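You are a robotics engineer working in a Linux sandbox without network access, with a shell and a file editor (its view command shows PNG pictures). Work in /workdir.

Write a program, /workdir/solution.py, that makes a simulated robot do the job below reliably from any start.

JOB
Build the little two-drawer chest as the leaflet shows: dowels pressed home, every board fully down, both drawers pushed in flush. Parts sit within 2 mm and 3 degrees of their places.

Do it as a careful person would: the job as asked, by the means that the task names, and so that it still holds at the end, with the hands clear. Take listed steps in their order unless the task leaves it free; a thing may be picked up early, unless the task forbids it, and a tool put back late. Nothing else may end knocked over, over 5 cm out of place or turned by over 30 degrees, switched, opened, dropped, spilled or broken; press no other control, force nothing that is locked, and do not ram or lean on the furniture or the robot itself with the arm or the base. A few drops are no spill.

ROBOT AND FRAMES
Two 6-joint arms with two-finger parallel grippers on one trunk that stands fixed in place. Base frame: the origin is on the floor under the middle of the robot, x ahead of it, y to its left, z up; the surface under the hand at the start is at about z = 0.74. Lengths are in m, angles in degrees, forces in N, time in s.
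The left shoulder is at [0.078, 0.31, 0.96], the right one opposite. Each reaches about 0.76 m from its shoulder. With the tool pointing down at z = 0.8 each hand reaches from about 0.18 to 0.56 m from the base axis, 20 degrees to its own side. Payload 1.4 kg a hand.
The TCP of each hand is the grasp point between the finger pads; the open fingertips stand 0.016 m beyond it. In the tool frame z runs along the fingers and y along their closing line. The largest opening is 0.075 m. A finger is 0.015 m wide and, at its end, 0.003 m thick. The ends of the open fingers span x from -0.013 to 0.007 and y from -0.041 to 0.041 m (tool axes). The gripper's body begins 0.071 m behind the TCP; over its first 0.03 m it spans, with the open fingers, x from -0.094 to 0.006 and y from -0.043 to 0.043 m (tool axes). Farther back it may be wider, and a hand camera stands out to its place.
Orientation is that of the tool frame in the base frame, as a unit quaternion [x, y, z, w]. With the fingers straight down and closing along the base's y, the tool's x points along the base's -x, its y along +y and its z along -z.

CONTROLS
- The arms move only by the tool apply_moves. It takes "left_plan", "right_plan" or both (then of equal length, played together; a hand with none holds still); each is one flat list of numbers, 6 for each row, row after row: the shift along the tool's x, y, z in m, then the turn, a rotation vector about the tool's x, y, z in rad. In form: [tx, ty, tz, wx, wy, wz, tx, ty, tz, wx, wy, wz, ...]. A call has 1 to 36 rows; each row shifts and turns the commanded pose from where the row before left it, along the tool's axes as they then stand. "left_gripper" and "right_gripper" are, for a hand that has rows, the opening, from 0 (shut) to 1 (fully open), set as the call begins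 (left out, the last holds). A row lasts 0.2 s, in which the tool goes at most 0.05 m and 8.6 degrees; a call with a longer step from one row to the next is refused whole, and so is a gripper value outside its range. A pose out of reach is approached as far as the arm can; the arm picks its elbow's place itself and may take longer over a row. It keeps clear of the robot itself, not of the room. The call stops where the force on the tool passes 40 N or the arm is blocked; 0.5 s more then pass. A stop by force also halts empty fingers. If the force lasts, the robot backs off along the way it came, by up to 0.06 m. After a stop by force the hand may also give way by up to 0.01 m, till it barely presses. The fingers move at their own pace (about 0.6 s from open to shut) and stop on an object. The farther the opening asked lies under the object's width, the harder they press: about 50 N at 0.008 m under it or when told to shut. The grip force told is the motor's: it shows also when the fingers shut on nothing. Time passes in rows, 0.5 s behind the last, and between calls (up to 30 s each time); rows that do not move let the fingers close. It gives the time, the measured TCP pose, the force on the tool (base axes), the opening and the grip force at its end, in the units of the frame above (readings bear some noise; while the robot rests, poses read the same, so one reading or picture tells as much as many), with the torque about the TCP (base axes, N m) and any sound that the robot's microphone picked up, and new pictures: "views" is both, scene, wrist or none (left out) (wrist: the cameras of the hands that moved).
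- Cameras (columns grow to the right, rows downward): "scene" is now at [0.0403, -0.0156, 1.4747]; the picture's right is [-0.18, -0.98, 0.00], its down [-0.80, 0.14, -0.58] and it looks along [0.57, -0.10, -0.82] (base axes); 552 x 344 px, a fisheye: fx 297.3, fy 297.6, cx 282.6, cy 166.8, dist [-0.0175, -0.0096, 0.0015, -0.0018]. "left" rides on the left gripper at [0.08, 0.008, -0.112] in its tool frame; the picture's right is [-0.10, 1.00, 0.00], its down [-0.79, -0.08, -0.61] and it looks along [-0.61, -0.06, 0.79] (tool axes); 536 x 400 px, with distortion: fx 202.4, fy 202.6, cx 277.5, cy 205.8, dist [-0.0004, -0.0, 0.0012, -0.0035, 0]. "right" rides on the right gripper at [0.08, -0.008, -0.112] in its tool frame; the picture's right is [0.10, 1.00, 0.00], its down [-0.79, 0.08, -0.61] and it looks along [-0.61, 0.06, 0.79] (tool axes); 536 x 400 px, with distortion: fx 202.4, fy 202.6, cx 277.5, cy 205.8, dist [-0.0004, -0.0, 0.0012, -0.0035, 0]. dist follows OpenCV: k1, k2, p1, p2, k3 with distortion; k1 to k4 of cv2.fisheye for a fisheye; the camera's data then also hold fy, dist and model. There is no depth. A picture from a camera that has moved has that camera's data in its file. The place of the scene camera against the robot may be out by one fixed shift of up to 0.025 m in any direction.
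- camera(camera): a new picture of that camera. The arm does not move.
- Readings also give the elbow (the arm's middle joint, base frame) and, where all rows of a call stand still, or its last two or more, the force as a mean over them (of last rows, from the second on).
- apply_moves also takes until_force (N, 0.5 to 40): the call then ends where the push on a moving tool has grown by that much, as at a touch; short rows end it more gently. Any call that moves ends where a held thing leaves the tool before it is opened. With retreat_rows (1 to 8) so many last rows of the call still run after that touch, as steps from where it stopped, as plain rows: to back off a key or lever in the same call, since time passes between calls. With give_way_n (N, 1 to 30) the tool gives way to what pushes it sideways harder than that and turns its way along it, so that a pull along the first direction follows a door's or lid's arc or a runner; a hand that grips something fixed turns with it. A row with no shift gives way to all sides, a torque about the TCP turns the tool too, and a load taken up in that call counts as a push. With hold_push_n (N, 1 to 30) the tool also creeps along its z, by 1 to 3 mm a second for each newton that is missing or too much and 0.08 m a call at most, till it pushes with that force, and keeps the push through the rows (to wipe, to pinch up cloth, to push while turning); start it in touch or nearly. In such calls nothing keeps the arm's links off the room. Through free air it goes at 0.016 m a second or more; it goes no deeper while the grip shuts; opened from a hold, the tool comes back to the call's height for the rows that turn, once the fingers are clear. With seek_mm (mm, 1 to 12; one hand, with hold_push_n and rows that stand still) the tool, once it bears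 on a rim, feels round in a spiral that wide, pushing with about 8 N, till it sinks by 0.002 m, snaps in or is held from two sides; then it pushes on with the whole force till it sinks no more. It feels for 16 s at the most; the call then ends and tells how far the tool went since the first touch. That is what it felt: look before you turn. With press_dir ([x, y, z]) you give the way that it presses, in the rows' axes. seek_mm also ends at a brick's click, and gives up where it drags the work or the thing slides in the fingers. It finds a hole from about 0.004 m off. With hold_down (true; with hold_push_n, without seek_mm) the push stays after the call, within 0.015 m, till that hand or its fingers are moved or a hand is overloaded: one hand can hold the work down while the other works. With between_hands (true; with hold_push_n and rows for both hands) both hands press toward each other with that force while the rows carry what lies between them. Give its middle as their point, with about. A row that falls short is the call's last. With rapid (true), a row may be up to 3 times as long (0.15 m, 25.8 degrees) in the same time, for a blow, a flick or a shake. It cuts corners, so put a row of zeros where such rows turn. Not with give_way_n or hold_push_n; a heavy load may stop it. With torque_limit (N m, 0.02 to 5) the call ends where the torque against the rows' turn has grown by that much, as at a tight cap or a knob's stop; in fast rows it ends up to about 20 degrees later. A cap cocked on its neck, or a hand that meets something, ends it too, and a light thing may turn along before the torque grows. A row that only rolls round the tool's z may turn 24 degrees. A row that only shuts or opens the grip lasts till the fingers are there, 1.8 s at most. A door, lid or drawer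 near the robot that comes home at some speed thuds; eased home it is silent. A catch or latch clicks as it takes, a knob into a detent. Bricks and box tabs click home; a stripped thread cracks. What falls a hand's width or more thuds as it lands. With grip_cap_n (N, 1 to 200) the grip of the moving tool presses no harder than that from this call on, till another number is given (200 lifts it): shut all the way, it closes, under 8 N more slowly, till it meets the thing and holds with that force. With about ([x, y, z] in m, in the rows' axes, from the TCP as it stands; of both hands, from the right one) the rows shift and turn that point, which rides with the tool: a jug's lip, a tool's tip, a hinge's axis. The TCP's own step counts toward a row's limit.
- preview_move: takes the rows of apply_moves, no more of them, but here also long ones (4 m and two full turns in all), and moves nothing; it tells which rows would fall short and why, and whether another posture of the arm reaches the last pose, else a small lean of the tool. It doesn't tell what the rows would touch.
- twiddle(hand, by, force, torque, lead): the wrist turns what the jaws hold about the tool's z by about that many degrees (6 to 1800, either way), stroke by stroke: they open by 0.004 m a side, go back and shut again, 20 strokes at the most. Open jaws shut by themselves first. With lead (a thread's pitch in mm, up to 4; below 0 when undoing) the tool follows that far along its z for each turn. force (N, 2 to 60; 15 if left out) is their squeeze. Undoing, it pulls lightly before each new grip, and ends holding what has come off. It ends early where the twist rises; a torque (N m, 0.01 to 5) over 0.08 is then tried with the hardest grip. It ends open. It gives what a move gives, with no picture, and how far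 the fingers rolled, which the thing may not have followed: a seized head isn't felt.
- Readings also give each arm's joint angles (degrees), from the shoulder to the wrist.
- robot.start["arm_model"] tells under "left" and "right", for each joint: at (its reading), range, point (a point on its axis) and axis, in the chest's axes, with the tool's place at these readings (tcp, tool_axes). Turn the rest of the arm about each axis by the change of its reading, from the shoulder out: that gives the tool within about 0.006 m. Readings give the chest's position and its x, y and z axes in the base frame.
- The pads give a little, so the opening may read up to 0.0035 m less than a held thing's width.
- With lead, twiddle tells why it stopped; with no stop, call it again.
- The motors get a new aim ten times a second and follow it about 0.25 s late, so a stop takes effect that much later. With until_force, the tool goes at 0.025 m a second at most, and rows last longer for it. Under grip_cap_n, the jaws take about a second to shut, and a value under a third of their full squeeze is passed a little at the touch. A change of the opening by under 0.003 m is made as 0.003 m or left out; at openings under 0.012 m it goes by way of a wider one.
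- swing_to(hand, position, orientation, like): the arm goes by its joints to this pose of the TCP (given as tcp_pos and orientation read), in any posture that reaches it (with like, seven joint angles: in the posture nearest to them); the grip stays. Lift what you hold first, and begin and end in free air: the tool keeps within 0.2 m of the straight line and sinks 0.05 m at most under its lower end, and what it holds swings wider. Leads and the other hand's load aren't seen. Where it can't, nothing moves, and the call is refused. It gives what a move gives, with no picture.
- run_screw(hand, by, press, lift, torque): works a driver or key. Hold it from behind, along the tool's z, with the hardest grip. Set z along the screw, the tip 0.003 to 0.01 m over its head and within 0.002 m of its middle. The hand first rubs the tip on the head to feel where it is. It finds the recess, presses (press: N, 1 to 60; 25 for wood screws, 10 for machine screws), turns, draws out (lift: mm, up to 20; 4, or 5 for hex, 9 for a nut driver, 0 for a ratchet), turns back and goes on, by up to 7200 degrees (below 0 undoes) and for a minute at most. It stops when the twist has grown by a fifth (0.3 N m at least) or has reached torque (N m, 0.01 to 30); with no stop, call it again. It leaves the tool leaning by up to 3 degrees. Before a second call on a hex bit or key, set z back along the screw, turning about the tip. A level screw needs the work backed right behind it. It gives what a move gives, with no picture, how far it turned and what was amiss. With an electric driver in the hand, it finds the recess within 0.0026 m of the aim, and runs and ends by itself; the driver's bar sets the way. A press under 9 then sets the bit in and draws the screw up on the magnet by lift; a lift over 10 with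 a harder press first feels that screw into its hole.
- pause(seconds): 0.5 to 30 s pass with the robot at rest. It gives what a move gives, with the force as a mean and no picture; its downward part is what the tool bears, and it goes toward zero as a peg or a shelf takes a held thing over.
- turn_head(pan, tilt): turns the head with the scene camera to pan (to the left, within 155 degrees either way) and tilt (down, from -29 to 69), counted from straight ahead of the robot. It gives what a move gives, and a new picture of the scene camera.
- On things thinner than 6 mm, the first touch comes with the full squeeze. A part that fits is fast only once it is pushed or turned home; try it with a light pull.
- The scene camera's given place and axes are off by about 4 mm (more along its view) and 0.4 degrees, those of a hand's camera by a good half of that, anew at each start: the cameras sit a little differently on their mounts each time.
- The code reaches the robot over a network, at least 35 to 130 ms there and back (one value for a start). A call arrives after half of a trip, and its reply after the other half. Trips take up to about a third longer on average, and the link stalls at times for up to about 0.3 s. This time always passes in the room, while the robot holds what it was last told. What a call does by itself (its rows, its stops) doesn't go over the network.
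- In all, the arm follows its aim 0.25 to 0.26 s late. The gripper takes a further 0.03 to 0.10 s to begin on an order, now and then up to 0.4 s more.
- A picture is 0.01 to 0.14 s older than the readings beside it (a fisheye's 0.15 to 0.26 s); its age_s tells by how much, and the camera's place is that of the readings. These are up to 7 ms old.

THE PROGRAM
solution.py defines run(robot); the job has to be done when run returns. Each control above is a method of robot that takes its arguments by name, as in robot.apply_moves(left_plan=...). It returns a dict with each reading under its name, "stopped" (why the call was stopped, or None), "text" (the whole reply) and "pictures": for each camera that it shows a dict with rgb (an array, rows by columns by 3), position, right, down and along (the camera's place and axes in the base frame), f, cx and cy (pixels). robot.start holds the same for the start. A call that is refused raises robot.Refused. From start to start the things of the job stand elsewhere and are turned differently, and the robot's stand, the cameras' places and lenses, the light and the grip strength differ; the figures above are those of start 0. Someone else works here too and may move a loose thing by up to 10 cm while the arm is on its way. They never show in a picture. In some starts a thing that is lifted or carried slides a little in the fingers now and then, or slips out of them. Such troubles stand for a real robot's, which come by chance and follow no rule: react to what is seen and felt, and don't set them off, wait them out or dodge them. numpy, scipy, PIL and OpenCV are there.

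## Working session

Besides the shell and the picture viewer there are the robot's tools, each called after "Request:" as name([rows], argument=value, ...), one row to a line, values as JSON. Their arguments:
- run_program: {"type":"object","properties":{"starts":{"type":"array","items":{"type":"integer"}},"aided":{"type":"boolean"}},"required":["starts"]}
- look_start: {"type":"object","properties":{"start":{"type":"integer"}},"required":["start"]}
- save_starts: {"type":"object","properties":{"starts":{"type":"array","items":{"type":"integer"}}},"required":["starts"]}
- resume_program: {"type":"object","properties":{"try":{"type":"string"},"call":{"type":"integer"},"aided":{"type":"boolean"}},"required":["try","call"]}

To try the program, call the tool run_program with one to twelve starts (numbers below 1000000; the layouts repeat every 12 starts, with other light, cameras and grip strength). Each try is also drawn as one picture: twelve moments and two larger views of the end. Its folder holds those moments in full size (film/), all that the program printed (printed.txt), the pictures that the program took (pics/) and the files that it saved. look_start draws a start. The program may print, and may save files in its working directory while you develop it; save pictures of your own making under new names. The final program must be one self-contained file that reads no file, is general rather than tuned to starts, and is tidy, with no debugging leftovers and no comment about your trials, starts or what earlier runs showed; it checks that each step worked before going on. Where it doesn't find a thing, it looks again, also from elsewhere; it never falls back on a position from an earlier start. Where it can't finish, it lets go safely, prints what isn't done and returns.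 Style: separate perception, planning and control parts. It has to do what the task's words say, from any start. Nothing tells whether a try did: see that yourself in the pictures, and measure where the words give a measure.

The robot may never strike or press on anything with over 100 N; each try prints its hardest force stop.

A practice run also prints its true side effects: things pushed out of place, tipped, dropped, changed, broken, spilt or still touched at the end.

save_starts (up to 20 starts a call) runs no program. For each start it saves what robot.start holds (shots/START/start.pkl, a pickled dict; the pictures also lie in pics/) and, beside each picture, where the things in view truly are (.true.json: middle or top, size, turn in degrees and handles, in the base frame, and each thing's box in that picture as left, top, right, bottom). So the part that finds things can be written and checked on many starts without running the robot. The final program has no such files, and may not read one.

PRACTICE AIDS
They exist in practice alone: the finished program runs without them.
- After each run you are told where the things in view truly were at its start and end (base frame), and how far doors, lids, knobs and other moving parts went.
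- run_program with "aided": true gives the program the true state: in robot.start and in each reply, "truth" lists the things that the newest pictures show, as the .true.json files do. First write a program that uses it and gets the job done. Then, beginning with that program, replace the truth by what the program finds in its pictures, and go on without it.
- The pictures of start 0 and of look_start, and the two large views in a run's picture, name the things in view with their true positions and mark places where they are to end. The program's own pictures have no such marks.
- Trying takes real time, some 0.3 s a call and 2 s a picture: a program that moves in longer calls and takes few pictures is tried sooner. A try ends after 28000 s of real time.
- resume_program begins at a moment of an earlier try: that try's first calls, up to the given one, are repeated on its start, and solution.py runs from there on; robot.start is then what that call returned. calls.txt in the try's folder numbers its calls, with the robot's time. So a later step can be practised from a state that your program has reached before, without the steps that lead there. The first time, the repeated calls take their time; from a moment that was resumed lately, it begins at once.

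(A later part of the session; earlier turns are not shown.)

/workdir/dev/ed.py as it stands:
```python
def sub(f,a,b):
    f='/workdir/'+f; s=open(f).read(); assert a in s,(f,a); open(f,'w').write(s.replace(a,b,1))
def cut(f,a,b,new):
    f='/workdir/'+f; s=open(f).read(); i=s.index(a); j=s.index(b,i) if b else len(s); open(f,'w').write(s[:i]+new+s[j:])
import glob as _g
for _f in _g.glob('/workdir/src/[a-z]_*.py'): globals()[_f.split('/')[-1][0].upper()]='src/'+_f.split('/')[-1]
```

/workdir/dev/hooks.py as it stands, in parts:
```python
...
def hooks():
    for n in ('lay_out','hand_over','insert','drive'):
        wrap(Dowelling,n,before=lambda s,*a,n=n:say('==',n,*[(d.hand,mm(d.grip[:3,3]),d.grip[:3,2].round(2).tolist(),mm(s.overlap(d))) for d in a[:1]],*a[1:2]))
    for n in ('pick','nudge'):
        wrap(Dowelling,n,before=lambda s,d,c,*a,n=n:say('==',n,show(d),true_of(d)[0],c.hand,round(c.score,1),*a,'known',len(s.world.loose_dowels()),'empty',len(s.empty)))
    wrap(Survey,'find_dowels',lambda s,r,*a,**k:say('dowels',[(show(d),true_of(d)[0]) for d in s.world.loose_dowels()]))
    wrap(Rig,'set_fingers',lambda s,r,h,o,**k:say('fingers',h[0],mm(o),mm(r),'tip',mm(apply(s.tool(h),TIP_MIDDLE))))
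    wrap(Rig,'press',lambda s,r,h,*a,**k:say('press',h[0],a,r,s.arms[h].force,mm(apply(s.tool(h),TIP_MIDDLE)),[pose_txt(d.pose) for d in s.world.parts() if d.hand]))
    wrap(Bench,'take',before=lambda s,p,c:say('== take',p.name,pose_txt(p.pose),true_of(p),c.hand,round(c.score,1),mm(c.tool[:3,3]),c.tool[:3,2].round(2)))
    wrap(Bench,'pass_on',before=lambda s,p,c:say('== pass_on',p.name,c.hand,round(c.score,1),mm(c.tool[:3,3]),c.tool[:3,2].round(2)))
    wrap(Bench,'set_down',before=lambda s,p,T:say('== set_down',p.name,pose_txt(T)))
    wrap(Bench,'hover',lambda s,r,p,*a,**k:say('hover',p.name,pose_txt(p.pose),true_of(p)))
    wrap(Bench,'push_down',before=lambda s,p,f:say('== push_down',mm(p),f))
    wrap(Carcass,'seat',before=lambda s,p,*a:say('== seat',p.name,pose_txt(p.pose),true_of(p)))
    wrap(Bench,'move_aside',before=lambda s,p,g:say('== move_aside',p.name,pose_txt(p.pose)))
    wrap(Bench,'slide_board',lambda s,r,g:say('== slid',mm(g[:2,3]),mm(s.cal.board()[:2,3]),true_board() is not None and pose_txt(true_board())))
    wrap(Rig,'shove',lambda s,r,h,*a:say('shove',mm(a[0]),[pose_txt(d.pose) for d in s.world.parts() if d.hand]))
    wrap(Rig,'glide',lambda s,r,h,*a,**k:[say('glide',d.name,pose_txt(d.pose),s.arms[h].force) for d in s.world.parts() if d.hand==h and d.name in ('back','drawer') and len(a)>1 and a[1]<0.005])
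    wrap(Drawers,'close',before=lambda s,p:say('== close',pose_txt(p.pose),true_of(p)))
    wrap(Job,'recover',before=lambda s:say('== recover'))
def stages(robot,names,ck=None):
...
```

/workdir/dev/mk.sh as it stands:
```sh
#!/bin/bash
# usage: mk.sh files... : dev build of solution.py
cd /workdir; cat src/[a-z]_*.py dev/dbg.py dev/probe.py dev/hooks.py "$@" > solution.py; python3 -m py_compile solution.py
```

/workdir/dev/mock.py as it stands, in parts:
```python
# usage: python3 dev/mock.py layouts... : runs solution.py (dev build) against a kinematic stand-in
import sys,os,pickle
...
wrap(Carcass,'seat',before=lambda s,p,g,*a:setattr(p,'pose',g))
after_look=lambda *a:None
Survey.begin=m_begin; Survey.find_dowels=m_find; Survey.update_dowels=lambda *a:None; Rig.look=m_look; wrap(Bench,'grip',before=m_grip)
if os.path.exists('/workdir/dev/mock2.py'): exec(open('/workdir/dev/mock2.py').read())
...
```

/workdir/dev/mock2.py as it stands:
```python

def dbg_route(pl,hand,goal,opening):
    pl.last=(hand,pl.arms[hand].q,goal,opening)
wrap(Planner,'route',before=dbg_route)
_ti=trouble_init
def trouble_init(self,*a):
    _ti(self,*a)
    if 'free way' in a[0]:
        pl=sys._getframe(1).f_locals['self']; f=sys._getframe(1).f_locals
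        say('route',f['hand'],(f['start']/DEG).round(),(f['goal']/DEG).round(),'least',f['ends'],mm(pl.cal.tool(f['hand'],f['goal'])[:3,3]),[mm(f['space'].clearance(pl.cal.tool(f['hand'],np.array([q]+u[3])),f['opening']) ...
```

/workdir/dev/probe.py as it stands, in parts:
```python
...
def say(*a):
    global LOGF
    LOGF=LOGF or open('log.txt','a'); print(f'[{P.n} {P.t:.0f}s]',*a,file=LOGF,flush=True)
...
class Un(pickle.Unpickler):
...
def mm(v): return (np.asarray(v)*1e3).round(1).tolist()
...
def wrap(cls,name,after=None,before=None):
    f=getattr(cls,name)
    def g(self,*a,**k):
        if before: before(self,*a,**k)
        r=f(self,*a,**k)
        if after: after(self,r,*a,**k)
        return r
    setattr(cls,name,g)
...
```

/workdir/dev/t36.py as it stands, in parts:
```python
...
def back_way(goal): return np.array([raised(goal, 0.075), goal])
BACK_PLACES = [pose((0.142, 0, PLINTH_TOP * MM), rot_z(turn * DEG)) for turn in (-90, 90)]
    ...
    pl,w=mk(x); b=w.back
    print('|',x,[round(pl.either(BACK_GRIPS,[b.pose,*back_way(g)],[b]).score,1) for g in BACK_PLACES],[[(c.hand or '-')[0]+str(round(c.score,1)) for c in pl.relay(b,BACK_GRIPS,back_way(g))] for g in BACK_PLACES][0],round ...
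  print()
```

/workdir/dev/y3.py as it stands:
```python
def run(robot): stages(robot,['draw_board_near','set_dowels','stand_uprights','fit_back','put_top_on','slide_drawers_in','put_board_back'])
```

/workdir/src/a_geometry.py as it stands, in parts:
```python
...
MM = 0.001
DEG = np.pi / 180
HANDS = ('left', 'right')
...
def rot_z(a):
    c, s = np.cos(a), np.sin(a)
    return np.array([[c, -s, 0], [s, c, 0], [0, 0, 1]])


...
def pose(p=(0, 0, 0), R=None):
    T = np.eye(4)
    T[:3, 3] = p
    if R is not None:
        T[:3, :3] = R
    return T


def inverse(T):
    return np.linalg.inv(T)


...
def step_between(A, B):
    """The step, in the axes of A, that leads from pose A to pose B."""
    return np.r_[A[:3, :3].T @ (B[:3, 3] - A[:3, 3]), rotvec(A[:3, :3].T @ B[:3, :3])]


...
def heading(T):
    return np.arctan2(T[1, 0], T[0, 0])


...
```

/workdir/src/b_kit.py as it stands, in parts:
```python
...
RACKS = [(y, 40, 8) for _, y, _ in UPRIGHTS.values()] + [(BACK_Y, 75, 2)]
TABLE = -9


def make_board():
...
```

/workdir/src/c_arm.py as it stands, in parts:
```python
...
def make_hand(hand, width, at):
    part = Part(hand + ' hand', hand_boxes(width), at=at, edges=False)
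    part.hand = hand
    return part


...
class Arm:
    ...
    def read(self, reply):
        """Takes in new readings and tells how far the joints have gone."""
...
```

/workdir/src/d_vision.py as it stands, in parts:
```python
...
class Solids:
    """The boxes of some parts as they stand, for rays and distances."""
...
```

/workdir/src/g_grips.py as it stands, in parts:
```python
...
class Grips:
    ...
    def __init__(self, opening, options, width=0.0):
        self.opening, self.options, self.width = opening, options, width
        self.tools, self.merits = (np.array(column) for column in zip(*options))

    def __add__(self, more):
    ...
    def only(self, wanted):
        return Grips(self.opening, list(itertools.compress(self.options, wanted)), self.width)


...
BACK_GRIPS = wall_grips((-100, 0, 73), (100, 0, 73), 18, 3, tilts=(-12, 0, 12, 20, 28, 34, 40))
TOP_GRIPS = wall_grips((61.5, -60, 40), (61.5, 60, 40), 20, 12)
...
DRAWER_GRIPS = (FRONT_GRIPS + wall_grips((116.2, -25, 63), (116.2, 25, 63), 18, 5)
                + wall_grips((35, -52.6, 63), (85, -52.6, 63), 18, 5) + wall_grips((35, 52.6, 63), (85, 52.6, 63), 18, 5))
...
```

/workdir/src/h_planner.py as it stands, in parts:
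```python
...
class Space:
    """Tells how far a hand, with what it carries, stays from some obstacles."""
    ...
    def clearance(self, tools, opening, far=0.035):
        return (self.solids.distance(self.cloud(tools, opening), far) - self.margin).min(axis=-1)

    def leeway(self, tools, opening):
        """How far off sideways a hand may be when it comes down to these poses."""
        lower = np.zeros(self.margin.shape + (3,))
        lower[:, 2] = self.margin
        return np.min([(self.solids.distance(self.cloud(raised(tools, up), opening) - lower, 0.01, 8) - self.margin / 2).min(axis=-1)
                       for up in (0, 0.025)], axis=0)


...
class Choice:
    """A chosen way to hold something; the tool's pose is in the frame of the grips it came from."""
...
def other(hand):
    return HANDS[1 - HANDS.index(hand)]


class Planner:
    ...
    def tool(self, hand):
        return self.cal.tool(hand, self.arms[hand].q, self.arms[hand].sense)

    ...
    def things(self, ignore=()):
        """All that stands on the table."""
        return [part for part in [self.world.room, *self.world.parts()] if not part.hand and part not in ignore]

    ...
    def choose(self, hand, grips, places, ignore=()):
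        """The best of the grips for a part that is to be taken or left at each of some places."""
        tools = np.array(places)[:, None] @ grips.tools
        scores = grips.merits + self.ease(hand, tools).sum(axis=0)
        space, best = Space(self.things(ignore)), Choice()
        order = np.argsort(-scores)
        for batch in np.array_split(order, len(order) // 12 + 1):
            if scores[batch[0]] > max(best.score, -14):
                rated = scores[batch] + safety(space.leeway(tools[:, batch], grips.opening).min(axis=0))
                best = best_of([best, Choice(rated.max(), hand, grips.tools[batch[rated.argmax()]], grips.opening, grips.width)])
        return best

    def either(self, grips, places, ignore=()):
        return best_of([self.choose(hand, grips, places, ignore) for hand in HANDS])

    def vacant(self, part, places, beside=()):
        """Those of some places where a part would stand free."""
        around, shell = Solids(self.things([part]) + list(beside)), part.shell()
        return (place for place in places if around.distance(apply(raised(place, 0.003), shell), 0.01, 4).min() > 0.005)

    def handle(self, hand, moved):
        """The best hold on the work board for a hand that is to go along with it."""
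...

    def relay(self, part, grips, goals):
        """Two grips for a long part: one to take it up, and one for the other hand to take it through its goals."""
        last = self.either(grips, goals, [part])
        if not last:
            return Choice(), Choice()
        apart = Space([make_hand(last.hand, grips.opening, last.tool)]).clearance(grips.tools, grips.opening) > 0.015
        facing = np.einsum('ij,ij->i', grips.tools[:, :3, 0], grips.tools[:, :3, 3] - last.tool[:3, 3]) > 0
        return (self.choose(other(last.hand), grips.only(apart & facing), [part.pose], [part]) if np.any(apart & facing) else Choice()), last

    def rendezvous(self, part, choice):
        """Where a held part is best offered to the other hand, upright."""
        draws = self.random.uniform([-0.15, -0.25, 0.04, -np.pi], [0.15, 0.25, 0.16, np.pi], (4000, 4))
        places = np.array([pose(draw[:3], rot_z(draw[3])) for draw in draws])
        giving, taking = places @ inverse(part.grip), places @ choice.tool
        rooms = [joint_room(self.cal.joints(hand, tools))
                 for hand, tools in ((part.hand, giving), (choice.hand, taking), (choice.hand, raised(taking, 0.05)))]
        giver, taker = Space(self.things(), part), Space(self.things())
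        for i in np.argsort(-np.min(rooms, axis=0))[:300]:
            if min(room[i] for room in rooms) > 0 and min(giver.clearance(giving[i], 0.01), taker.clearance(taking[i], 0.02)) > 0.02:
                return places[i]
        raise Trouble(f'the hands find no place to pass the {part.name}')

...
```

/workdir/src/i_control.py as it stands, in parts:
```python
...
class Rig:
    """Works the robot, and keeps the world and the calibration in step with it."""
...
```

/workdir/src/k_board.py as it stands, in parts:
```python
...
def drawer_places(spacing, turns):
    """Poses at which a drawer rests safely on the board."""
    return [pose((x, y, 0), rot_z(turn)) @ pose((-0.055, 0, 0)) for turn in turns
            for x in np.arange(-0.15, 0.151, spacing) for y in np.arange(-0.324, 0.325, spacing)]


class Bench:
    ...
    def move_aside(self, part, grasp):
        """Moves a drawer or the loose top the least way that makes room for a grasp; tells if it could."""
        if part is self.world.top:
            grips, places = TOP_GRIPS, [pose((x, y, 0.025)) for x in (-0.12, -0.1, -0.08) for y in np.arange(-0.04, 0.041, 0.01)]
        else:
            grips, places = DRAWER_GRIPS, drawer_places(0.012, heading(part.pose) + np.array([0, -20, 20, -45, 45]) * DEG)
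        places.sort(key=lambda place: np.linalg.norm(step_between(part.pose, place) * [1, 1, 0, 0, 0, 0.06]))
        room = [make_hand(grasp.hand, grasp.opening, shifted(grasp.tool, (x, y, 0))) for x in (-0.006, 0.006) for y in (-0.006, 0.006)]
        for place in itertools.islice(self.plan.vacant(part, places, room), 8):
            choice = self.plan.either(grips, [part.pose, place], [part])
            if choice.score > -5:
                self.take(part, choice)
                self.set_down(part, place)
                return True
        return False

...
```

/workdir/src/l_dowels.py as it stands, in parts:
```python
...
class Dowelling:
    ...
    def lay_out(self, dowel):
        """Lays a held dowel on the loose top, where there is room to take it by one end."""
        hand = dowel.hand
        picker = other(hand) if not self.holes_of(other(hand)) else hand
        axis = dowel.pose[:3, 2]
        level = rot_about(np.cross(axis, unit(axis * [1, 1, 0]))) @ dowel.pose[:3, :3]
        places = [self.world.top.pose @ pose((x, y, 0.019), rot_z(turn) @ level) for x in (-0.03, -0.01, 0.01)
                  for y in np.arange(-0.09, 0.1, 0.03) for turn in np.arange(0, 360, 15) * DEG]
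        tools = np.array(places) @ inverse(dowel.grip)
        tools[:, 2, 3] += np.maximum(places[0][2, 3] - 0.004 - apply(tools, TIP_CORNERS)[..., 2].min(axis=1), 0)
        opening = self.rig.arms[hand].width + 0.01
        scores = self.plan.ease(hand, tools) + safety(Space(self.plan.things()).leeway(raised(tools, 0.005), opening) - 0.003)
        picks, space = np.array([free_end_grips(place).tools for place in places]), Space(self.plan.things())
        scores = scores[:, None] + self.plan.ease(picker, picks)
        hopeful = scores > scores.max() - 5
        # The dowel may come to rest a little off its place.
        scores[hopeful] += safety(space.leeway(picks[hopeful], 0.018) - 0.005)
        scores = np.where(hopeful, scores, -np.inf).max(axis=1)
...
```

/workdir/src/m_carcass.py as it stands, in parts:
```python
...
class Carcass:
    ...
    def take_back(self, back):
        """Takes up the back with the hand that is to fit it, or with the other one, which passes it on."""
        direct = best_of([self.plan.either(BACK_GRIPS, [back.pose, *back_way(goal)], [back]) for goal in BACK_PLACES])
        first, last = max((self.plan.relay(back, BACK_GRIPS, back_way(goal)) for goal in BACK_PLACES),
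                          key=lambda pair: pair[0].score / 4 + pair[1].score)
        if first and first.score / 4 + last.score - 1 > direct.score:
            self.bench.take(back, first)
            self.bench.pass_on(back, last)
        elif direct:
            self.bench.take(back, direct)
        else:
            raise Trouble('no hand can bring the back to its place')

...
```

```bash
cd /workdir; cat > /tmp/e.py <<'EOF'
exec(open('/workdir/dev/ed.py').read())
cut(H,"""    def relay(self, part, grips, goals):""","""    def rendezvous""",'''    def relay(self, giver, part, grips, goals):
        """Two grips, back to back, for a long wall: one to take it up, and one for the other hand to take it through its goals."""
        along, pairs = grips.tools[:, 0, 3], [(Choice(), Choice())]
        outward = grips.tools[:, 0, 0] * along > 0
        for least in (0.04, 0.06, 0.08, 0.095):
            first = self.choose(giver, grips.only(outward & (along < -least)), [part.pose], [part])
            if first:
                apart = Space([make_hand(giver, grips.opening, first.tool)]).clearance(grips.tools, grips.opening) > 0.015
                pairs.append((first, self.choose(other(giver), grips.only(outward & (along > 0) & apart), goals, [part])))
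        return max(pairs, key=lambda pair: pair[0].score / 3 + pair[1].score)

''')
sub(M,"""        first, last = max((self.plan.relay(back, BACK_GRIPS, back_way(goal)) for goal in BACK_PLACES),
                          key=lambda pair: pair[0].score / 4 + pair[1].score)
        if first and first.score / 4 + last.score - 1 > direct.score:""","""        first, last = self.plan.relay('left', back, BACK_GRIPS, back_way(BACK_PLACES[0]))
        if last and first.score / 3 + last.score - 0.5 > direct.score:""")
sub(G,"""        self.tools, self.merits = (np.array(column) for column in zip(*options))
""","""        self.tools = np.reshape([tool for tool, _ in options], (-1, 4, 4))
        self.merits = np.array([merit for _, merit in options])
""")
sub(H,"""            if scores[batch[0]] > max(best.score, -14):""","""            if len(batch) and scores[batch[0]] > max(best.score, -14):""")
sub('dev/t36.py',"[[(c.hand or '-')[0]+str(round(c.score,1)) for c in pl.relay(b,BACK_GRIPS,back_way(g))] for g in BACK_PLACES][0]","[(round(c.score,1),c.tool is not None and round(c.tool[0,3]*1e3)) for c in pl.relay('left',b,BACK_GRIPS,back_way(BACK_PLACES[0]))]")
sub('dev/mock.py',"after_look=lambda *a:None","after_look=lambda *a:None\n_course=Rig.course; Rig.course=lambda s,h,g,force=0,**k:_course(s,h,g,**k)")
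sub('dev/hooks.py',"    wrap(Job,'recover'","    wrap(Job,'next_stop',lambda s,r,g:say('next_stop',mm(g[:2,3]),r is not None and mm(r[:2,3]),[round(s.rig.plan.handle(h,np.eye(4)).score,1) for h in HANDS]))\n    wrap(Job,'recover'")
EOF
python3 /tmp/e.py; python3 dev/t36.py | sed 's/np.float64//g;s/[()]//g;s/handles.*\]\] |//' ; dev/mk.sh dev/y3.py; (timeout 500 python3 dev/mock.py 0 10 > /tmp/m1.txt 2>&1 & timeout 500 python3 dev/mock.py 6 8 > /tmp/m2.txt 2>&1; wait); cat /tmp/m1.txt /tmp/m2.txt | cut -c1-200; for i in 0 6 8 10; do echo "L$i"; grep -E "next_stop|== slid|== take back|pass_on|TROUBLE" /tmp/mock$i/log.txt | cut -c1-170 | sed 's/(\[.*\]) (None,)//' | head -9; done
```

```text
0 0.015  0.375 [-1.9, -inf] [-1.8, -66, -3.2, 73] -1.4 | 0.39 [-2.5, -inf] [-2.4, -91, -2.8, 48] -2.2 
1 0.1  0.375 [-1.9, -3.4] [-1.1, -41, -3.8, 98] -1.0 | 0.39 [-2.2, -inf] [-inf, False, -inf, False] -1.4 
2 0.2  0.375 [-2.3, -4.7] [-inf, False, -inf, False] -1.0 | 0.39 [-3.1, -inf] [-inf, False, -inf, False] -1.9 
3 0.041  0.375 [-1.9, -5.9] [-1.8, -66, -3.2, 73] -1.4 | 0.39 [-2.3, -inf] [-1.8, -66, -3.5, 85] -1.4 
4 0.197  0.375 [-2.2, -3.6] [-inf, False, -inf, False] -0.9 | 0.39 [-2.7, -inf] [-inf, False, -inf, False] -1.7 
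5 0.156  0.375 [-2.2, -3.6] [-inf, False, -inf, False] -1.0 | 0.39 [-2.5, -inf] [-inf, False, -inf, False] -1.4 
6 -0.045  0.375 [-51.8, -inf] [-2.9, -100, -2.6, 70] -1.0 | 0.39 [-inf, -inf] [-2.4, -91, -2.5, 48] -1.4 
7 0.167  0.375 [-2.2, -2.8] [-inf, False, -inf, False] -0.9 | 0.39 [-2.5, -inf] [-inf, False, -inf, False] -1.4 
8 -0.011  0.375 [-2.8, -inf] [-1.8, -66, -3.2, 73] -1.4 | 0.39 [-5.0, -inf] [-2.4, -91, -2.5, 48] -2.0 
9 0.1  0.375 [-1.9, -3.4] [-1.1, -41, -3.8, 98] -1.0 | 0.39 [-2.2, -inf] [-inf, False, -inf, False] -1.4 
10 -0.05  0.375 [-3.8, -inf] [-1.8, -66, -3.2, 73] -1.2 | 0.39 [-inf, -inf] [-2.4, -91, -2.5, 48] -1.4 
11 -0.05  0.375 [-3.8, -inf] [-1.8, -66, -3.2, 73] -1.2 | 0.39 [-inf, -inf] [-2.4, -91, -2.5, 48] -1.4 
layout 0: draw_board_near 29 51; FAILED set_dowels ce
    return self.take_next()
           ~~~~~~~~~~~~~~^^
  File "/workdir/solution.py", line 2132, in take_next
    raise Trouble('no loose dowel can be taken')
Trouble: no loose dowel can be taken

calls 629 t 1014.9999999999944 cpu 31
layout 10: draw_board_near 28 47; set_dowels 511 810; stand_uprights 644 1011; fit_back 733 1158; put_top_on 770 1209; slide_drawers_in 905 1423; put_board_back 935 1480; calls 935 t 1479.799999999995
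layout 6: draw_board_near 28 48; set_dowels 574 937; stand_uprights 708 1132; fit_back 797 1281; put_top_on 832 1329; slide_drawers_in 957 1528; put_board_back 984 1581; calls 984 t 1580.7999999999956
layout 8: draw_board_near 29 51; set_dowels 578 935; stand_uprights 711 1131; fit_back 781 1242; put_top_on 819 1299; slide_drawers_in 967 1529; put_board_back 997 1586; calls 997 t 1585.7999999999965
L0
[1 3s] next_stop [370.0, 15.0] [412.0, 15.0] [np.float64(-0.4), np.float64(-0.0)]
[1 3s] next_stop [370.0, 15.0] [412.0, 15.0] [np.float64(-0.4), np.float64(-0.0)]
[29 51s] == slid [412.0, 15.0] [414.3, 15.1] ([535.0, 15.0, 749.0], [0.0, 0.0, 0.0])
[29 51s] next_stop [370.0, 15.0] False [np.float64(-0.7), np.float64(-0.0)]
[559 935s] TROUBLE no loose dowel can be taken
[564 940s] TROUBLE no loose dowel can be taken
[569 946s] TROUBLE no loose dowel can be taken
[574 951s] TROUBLE no loose dowel can be taken
[579 957s] TROUBLE no loose dowel can be taken
L6
[1 3s] next_stop [370.0, -45.0] [412.0, -45.0] [np.float64(-0.4), np.float64(-0.0)]
[1 3s] next_stop [370.0, -45.0] [412.0, -45.0] [np.float64(-0.4), np.float64(-0.0)]
[28 48s] == slid [412.0, -45.0] [413.9, -44.6] ([503.1, -45.0, 749.0], [0.0, 0.0, -2.0])
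[28 48s] next_stop [370.0, -45.0] False [np.float64(-0.7), np.float64(-0.0)]
[708 1132s] next_stop [370.0, -45.0] [382.0, -44.9] [np.float64(-0.0), np.float64(-0.7)]
[708 1132s] next_stop [370.0, -45.0] [382.0, -44.9] [np.float64(-0.0), np.float64(-0.7)]
[738 1175s] == slid [382.0, -44.9] [384.3, -45.2] ([503.1, -45.0, 749.0], [0.0, 0.0, -2.0])
[738 1175s] next_stop [370.0, -45.0] False [np.float64(-0.0), np.float64(-3.4)]
[738 1175s] == take back  left -2.4 [-90.8, 0.0, 70.7] [ 0.21  0.   -0.98]
L8
[1 3s] next_stop [370.0, -10.5] [412.0, -10.5] [np.float64(-0.4), np.float64(-0.0)]
[1 3s] next_stop [370.0, -10.5] [412.0, -10.5] [np.float64(-0.4), np.float64(-0.0)]
[29 51s] == slid [412.0, -10.5] [413.6, -10.4] ([515.0, -10.5, 749.0], [0.0, 0.0, -1.0])
[29 51s] next_stop [370.0, -10.5] False [np.float64(-0.7), np.float64(-0.0)]
[711 1131s] next_stop [370.0, -10.5] [382.0, -10.5] [np.float64(-0.0), np.float64(-0.7)]
[711 1131s] next_stop [370.0, -10.5] [382.0, -10.5] [np.float64(-0.0), np.float64(-0.7)]
[738 1171s] == slid [382.0, -10.5] [384.3, -10.5] ([515.0, -10.5, 749.0], [0.0, 0.0, -1.0])
[738 1171s] next_stop [370.0, -10.5] False [np.float64(-0.0), np.float64(-3.4)]
[738 1171s] == take back  left -2.9 [-35.3, 0.0, 67.3] [ 0.64  0.   -0.77]
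L10
[1 2s] next_stop [370.0, -50.0] [412.0, -50.0] [np.float64(-0.4), np.float64(-0.0)]
[1 2s] next_stop [370.0, -50.0] [412.0, -50.0] [np.float64(-0.4), np.float64(-0.0)]
[28 47s] == slid [412.0, -50.0] [413.9, -49.5] ([500.0, -50.0, 749.0], [0.0, 0.0, 0.0])
[28 47s] next_stop [370.0, -50.0] False [np.float64(-0.7), np.float64(-0.0)]
[644 1011s] next_stop [370.0, -50.0] [382.0, -49.9] [np.float64(-0.0), np.float64(-0.7)]
[644 1011s] next_stop [370.0, -50.0] [382.0, -49.9] [np.float64(-0.0), np.float64(-0.7)]
[674 1054s] == slid [382.0, -49.9] [384.2, -50.2] ([500.0, -50.0, 749.0], [0.0, 0.0, 0.0])
[674 1054s] next_stop [370.0, -50.0] False [np.float64(-0.0), np.float64(-3.4)]
[674 1054s] == take back  left -2.4 [-90.8, 0.0, 70.7] [ 0.21  0.   -0.98]
```

```bash
cd /workdir; grep -E "== |TROUBLE|dowels" /tmp/mock0/log.txt | tail -22 | head -16 | cut -c1-190
```

```text
[604 986s] TROUBLE no loose dowel can be taken
[604 986s] == recover
[609 992s] dowels []
[609 992s] dowels []
[609 992s] TROUBLE no loose dowel can be taken
[609 992s] == recover
[614 998s] dowels []
[614 998s] dowels []
[614 998s] TROUBLE no loose dowel can be taken
[614 998s] == recover
[619 1003s] dowels []
[619 1003s] dowels []
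[619 1003s] TROUBLE no loose dowel can be taken
[619 1003s] == recover
[624 1009s] dowels []
[624 1009s] dowels []
```

```bash
cd /workdir; grep -E "== (pick|nudge|move|insert)|TROUBLE|dowels" /tmp/mock0/log.txt | head -32 | cut -c1-150 | sed 's/None//g'
```

```text
[29 51s] dowels [([-25.0, -158.0, 4.0], ), ([-75.0, -204.0, 4.0], ), ([174.0, -202.0, 4.0], ), ([135.0, -201.0, 4.0], ), ([322.7, -141
[29 51s] == pick [174.0, -202.0, 4.0]  right -0.7 True known 6 empty 6
[47 82s] == pick [-130.5, -89.0, 44.0]  left -0.2 False known 6 empty 6
[87 155s] == insert ('right', [-0.7, -0.0, 16.1], [0.21, -0.0, 0.98], 15.0) (115, -127.5)
[110 189s] == pick [135.0, -201.0, 4.0]  right -0.7 True known 5 empty 5
[138 231s] == pick [-130.4, -89.0, 44.0]  left -0.2 False known 5 empty 5
[178 307s] == insert ('right', [0.5, 0.0, 16.0], [0.21, 0.0, 0.98], 15.0) (43, -127.5)
[191 327s] == pick [-75.0, -204.0, 4.0]  right -3.1 True known 4 empty 4
[219 366s] == pick [-130.4, -88.9, 44.0]  left -0.2 False known 4 empty 4
[269 451s] == insert ('right', [1.1, 0.0, 15.9], [0.22, 0.0, 0.98], 15.0) (43, 0)
[292 485s] == move_aside top ([-100.0, 0.0, 25.0], [0.0, 0.0, 0.0])
[311 518s] == pick [-1.0, -151.0, 4.0]  right -3.8 True known 3 empty 3
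[340 564s] == pick [-148.9, -88.8, 44.0]  right -0.2 False known 3 empty 3
[391 649s] == insert ('left', [1.7, 0.0, 15.8], [0.22, 0.0, 0.98], 15.0) (43, 127.5)
[414 683s] == move_aside top ([-118.8, 0.3, 25.0], [0.0, 0.0, 0.2])
[414 683s] == nudge [322.7, -141.2, -5.0]  right -8.7 known 2 empty 2
[421 700s] dowels [([-25.0, -158.0, 4.0], )]
[421 700s] == move_aside top ([-118.8, 0.3, 25.0], [0.0, 0.0, 0.2])
[421 700s] == nudge [320.9, -166.2, -5.0]  right -7.5 known 2 empty 2
[429 719s] dowels [([-25.0, -158.0, 4.0], )]
[429 719s] == move_aside top ([-118.8, 0.3, 25.0], [0.0, 0.0, 0.2])
[451 749s] == move_aside top ([-120.7, -1.5, 25.0], [0.0, 0.0, 0.0])
[451 749s] == nudge [308.0, -144.7, -5.0]  right -6.6 known 2 empty 2
[458 767s] dowels [([-25.0, -158.0, 4.0], )]
[458 767s] == pick [306.1, -169.7, -5.0]  right -2.1 True known 2 empty 2
[487 818s] == pick [-149.9, -62.4, 44.0]  right -0.2 False known 2 empty 2
[536 900s] == insert ('left', [0.6, 0.0, 15.9], [0.21, 0.0, 0.98], 15.0) (115, 127.5)
[559 935s] == move_aside top ([-120.7, -1.5, 25.0], [0.0, 0.0, 0.0])
[559 935s] TROUBLE no loose dowel can be taken
[564 940s] dowels []
[564 940s] dowels []
[564 940s] TROUBLE no loose dowel can be taken
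```

```bash
cd /workdir; cat > /tmp/e.py <<'EOF'
exec(open('/workdir/dev/ed.py').read())
cut(K,"""        if part is self.world.top:
            grips, places = TOP_GRIPS""","""            choice = self.plan.either(grips, [part.pose, place], [part])""",'''        if part is self.world.top:
            grips, places = TOP_GRIPS, [pose((x, y, 0.025), rot_z(turn * DEG)) for x in (-0.13, -0.115, -0.1, -0.085)
                                        for y in np.arange(-0.05, 0.051, 0.01) for turn in (0, -12, 12)]
        else:
            grips, places = DRAWER_GRIPS, drawer_places(0.012, heading(part.pose) + np.array([0, -20, 20, -45, 45]) * DEG)
        places.sort(key=lambda place: np.linalg.norm(step_between(part.pose, place) * [1, 1, 0, 0, 0, 0.06]))
        space = Space([part])
        clear = (place for place in self.plan.vacant(part, places)
                 if space.leeway(part.pose @ inverse(place) @ grasp.tool, grasp.opening) > 0.007)
        for place in itertools.islice(clear, 12):
''')
sub(H,"""    def vacant(self, part, places, beside=()):""","""    def vacant(self, part, places):""")
sub(H,"Solids(self.things([part]) + list(beside))","Solids(self.things([part]))")
EOF
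python3 /tmp/e.py; sed -n '/^class Solids/,/^class Outline/p' src/d_vision.py | head -70;  dev/mk.sh dev/y3.py; timeout 500 python3 dev/mock.py 0 | cut -c1-200; grep -E "== (pick|nudge|move|set_down)|TROUBLE|next_stop" /tmp/mock0/log.txt | head -32 | cut -c1-120 | sed 's/None//g'
```

```text
class Solids:
    """The boxes of some parts as they stand, for rays and distances."""

    def __init__(self, parts, bulk=True):
        rows = [(part, lo, hi, colour) for part in parts for lo, hi, colour in part.boxes + part.bulk * bulk]
        self.parts = [row[0] for row in rows]
        self.axes = np.array([part.pose[:3, :3] for part in self.parts]).reshape(-1, 3, 3)
        self.middle = np.array([apply(part.pose, (lo + hi) / 2) for part, lo, hi, _ in rows]).reshape(-1, 3)
        self.half = np.array([(hi - lo) / 2 for _, lo, hi, _ in rows]).reshape(-1, 3)
        self.colour = np.array([row[3] for row in rows] + [OTHER])

    def cast(self, origin, rays):
        """For each ray the depth of the first hit, the box (-1 for none) and its face."""
        shape = rays.shape[:-1]
        rays = rays.reshape(-1, 3).astype(np.float32)
        start = np.einsum('bji,bj->bi', self.axes, origin - self.middle)
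        enters, leave = [], np.inf
        for axis in range(3):
            slope = 1 / (rays @ self.axes[:, :, axis].T.astype(np.float32) + np.float32(1e-9))
            middle = -start[:, axis].astype(np.float32) * slope
            reach = self.half[:, axis].astype(np.float32) * np.abs(slope)
            enters.append(middle - reach)
            leave = np.minimum(leave, middle + reach)
        enter = np.maximum(np.maximum(enters[0], enters[1]), enters[2])
        enter[(enter > leave) | (enter < 0.02)] = np.inf
        box = enter.argmin(axis=1)
        row = np.arange(len(box))
        depth = enter[row, box]
        face = np.argmax([e[row, box] for e in enters], axis=0)
        none = np.isinf(depth)
        return depth.reshape(shape), np.where(none, -1, box).reshape(shape), np.where(none, 0, face).reshape(shape)

    def distance(self, points, far=0.04, steep=1.0):
        """Signed distance of each point from the nearest box, up to a limit; heights count steep times."""
        flat = points.reshape(-1, 3).astype(np.float32)
        order = np.argsort(flat[:, 1])
        x, y, z = ordered = np.ascontiguousarray(flat[order].T)
        least = np.full(len(flat), far, np.float32)
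        reach = np.einsum('bij,bj->bi', np.abs(self.axes), self.half) + far
        low, high = self.middle - reach, self.middle + reach
        for b in np.flatnonzero(np.all((high > ordered.min(axis=1)) & (low < ordered.max(axis=1)), axis=1)):
            i, j = np.searchsorted(y, np.float32([low[b, 1], high[b, 1]]))
            near = i + np.flatnonzero((z[i:j] < high[b, 2]) & (x[i:j] > low[b, 0]) & (x[i:j] < high[b, 0]))
            beyond = np.abs(self.axes[b].T @ (ordered[:, near] - self.middle[b][:, None])) - self.half[b][:, None]
            beyond[np.abs(self.axes[b, 2]).argmax()] *= steep
            outside = np.sqrt(np.square(np.maximum(beyond, 0)).sum(axis=0))
            least[near] = np.minimum(least[near], outside + np.minimum(beyond.max(axis=0), 0))
        result = np.empty_like(least)
        result[order] = least
        return result.reshape(points.shape[:-1])


def box_pieces(picture, part):
    """Short pieces (from, to) of the box edges of a part that face the camera."""
    eye = apply(inverse(part.pose), picture.pose[:3, 3])
    lines = []
    for lo, hi, _ in part.boxes:
        ends = (lo, hi)
        facing = (eye < lo, eye > hi)
        for axis, a, b in BOX_EDGES:
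            i, j = (axis + 1) % 3, (axis + 2) % 3
            if facing[a][i] or facing[b][j]:
                line = np.array([lo, hi])
                line[:, i], line[:, j] = ends[a][i], ends[b][j]
                lines.append(line)
    if not lines:
        return np.zeros((0, 2, 3))
    lines = apply(part.pose, np.array(lines))
    share = np.linspace(0, 1, 41)
    pixels, depth = picture.project(lines[:, :1] + share[:, None] * (lines[:, 1:] - lines[:, :1]))
layout 0: draw_board_near 29 51; set_dowels 583 960; stand_uprights 683 1099; fit_back 756 1213; put_top_on 792 1266; slide_drawers_in 921 1493; put_board_back 952 1553; calls 952 t 1552.5999999999945
[1 3s] next_stop [370.0, 15.0] [412.0, 15.0] [np.float64(-0.4), np.float64(-0.0)]
[1 3s] next_stop [370.0, 15.0] [412.0, 15.0] [np.float64(-0.4), np.float64(-0.0)]
[29 51s] next_stop [370.0, 15.0] False [np.float64(-0.7), np.float64(-0.0)]
[29 51s] == pick [174.0, -202.0, 4.0]  right -0.7 True known 6 empty 6
[47 82s] == pick [-130.5, -89.0, 44.0]  left -0.2 False known 6 empty 6
[110 189s] == pick [135.0, -201.0, 4.0]  right -0.7 True known 5 empty 5
[138 231s] == pick [-130.4, -89.0, 44.0]  left -0.2 False known 5 empty 5
[191 327s] == pick [-75.0, -204.0, 4.0]  right -3.1 True known 4 empty 4
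[219 366s] == pick [-130.4, -88.9, 44.0]  left -0.2 False known 4 empty 4
[292 485s] == move_aside top ([-100.0, 0.0, 25.0], [0.0, 0.0, 0.0])
[292 485s] == nudge [322.7, -141.2, -5.0]  right -8.7 known 3 empty 3
[299 499s] == pick [320.9, -166.2, -5.0]  right -2.4 True known 3 empty 3
[327 545s] == pick [-129.3, -61.0, 44.0]  right -0.2 False known 3 empty 3
[389 645s] == move_aside top ([-100.0, 0.0, 25.0], [0.0, 0.0, 0.0])
[389 645s] == pick [-1.0, -151.0, 4.0]  left -5.9 True known 2 empty 2
[408 678s] == pick [-130.6, -91.0, 44.0]  right -0.2 False known 2 empty 2
[482 799s] == move_aside top ([-100.0, 0.0, 25.0], [0.0, 0.0, 0.0])
[482 799s] == pick [-25.0, -158.0, 4.0]  left -12.5 True known 1 empty 1
[510 841s] == pick [-128.9, -89.8, 44.0]  right -0.2 False known 1 empty 1
[683 1099s] next_stop [370.0, 15.0] [382.0, 15.0] [np.float64(-0.0), np.float64(-0.7)]
[683 1099s] next_stop [370.0, 15.0] [382.0, 15.0] [np.float64(-0.0), np.float64(-0.7)]
[713 1142s] next_stop [370.0, 15.0] False [np.float64(-0.0), np.float64(-3.4)]
[921 1493s] next_stop [535.0, 15.0] [535.0, 15.0] [np.float64(-0.0), np.float64(-0.9)]
[921 1493s] next_stop [535.0, 15.0] [535.0, 15.0] [np.float64(-0.0), np.float64(-0.9)]
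[950 1544s] next_stop [535.0, 15.0] False [np.float64(-0.0), np.float64(-0.6)]
```

```bash
cd /workdir; sed -i 's/grasp.opening) > 0.007)/grasp.opening) > 0.0055)/' src/k_board.py; dev/mk.sh dev/y3.py; timeout 500 python3 dev/mock.py 0 | cut -c1-200; grep -E "== (pick|nudge|move|set_down)|TROUBLE" /tmp/mock0/log.txt | tail -n +7| head -14 | cut -c1-120 | sed 's/None//g'
```

```text
layout 0: draw_board_near 29 51; set_dowels 669 1097; stand_uprights 769 1237; fit_back 842 1351; put_top_on 878 1404; slide_drawers_in 1007 1631; put_board_back 1035 1687; calls 1035 t 1686.799999999
[292 485s] == move_aside top ([-100.0, 0.0, 25.0], [0.0, 0.0, 0.0])
[303 508s] == set_down top ([-100.0, 0.0, 25.0], [0.0, 0.0, -12.0])
[311 518s] == pick [-1.0, -151.0, 4.0]  right -3.8 True known 3 empty 3
[340 565s] == pick [-149.3, -81.9, 44.0]  right -0.2 False known 3 empty 3
[414 684s] == move_aside top ([-100.5, -1.3, 25.0], [0.0, 0.0, -12.2])
[428 704s] == set_down top ([-130.0, 0.0, 25.0], [0.0, 0.0, -12.0])
[436 714s] == pick [-25.0, -158.0, 4.0]  right -2.1 True known 2 empty 2
[465 762s] == pick [-154.6, 34.9, 44.0]  right -0.2 False known 2 empty 2
[537 877s] == nudge [322.7, -141.2, -5.0]  right -8.6 known 1 empty 1
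[547 898s] == nudge [309.2, -120.2, -5.0]  right -7.5 known 1 empty 1
[557 914s] == nudge [294.9, -99.6, -5.0]  right -6.6 known 1 empty 1
[567 930s] == pick [280.1, -79.5, -5.0]  right -3.4 True known 1 empty 1
[596 979s] == pick [-171.8, -55.0, 44.0]  right -0.2 False known 1 empty 1
```

```bash
cd /workdir; cat > /tmp/e.py <<'EOF'
exec(open('/workdir/dev/ed.py').read())
sub(L,"""        tools = np.array(places) @ inverse(dowel.grip)
""","""        places = [place for place in places if place[0, 3] > RAILS_END]
        tools = np.array(places) @ inverse(dowel.grip)
""")
sub(B,"TABLE = -9\n","TABLE = -9\nRAILS_END = -150 * MM\n")
EOF
python3 /tmp/e.py; dev/mk.sh dev/y3.py; timeout 500 python3 dev/mock.py 5 | cut -c1-200
```

```text
layout 5: draw_board_near 28 49; set_dowels 530 867; stand_uprights 637 1017; fit_back 711 1138; put_top_on 746 1185; slide_drawers_in 917 1458; put_board_back 947 1515; calls 947 t 1515.3999999999944
```

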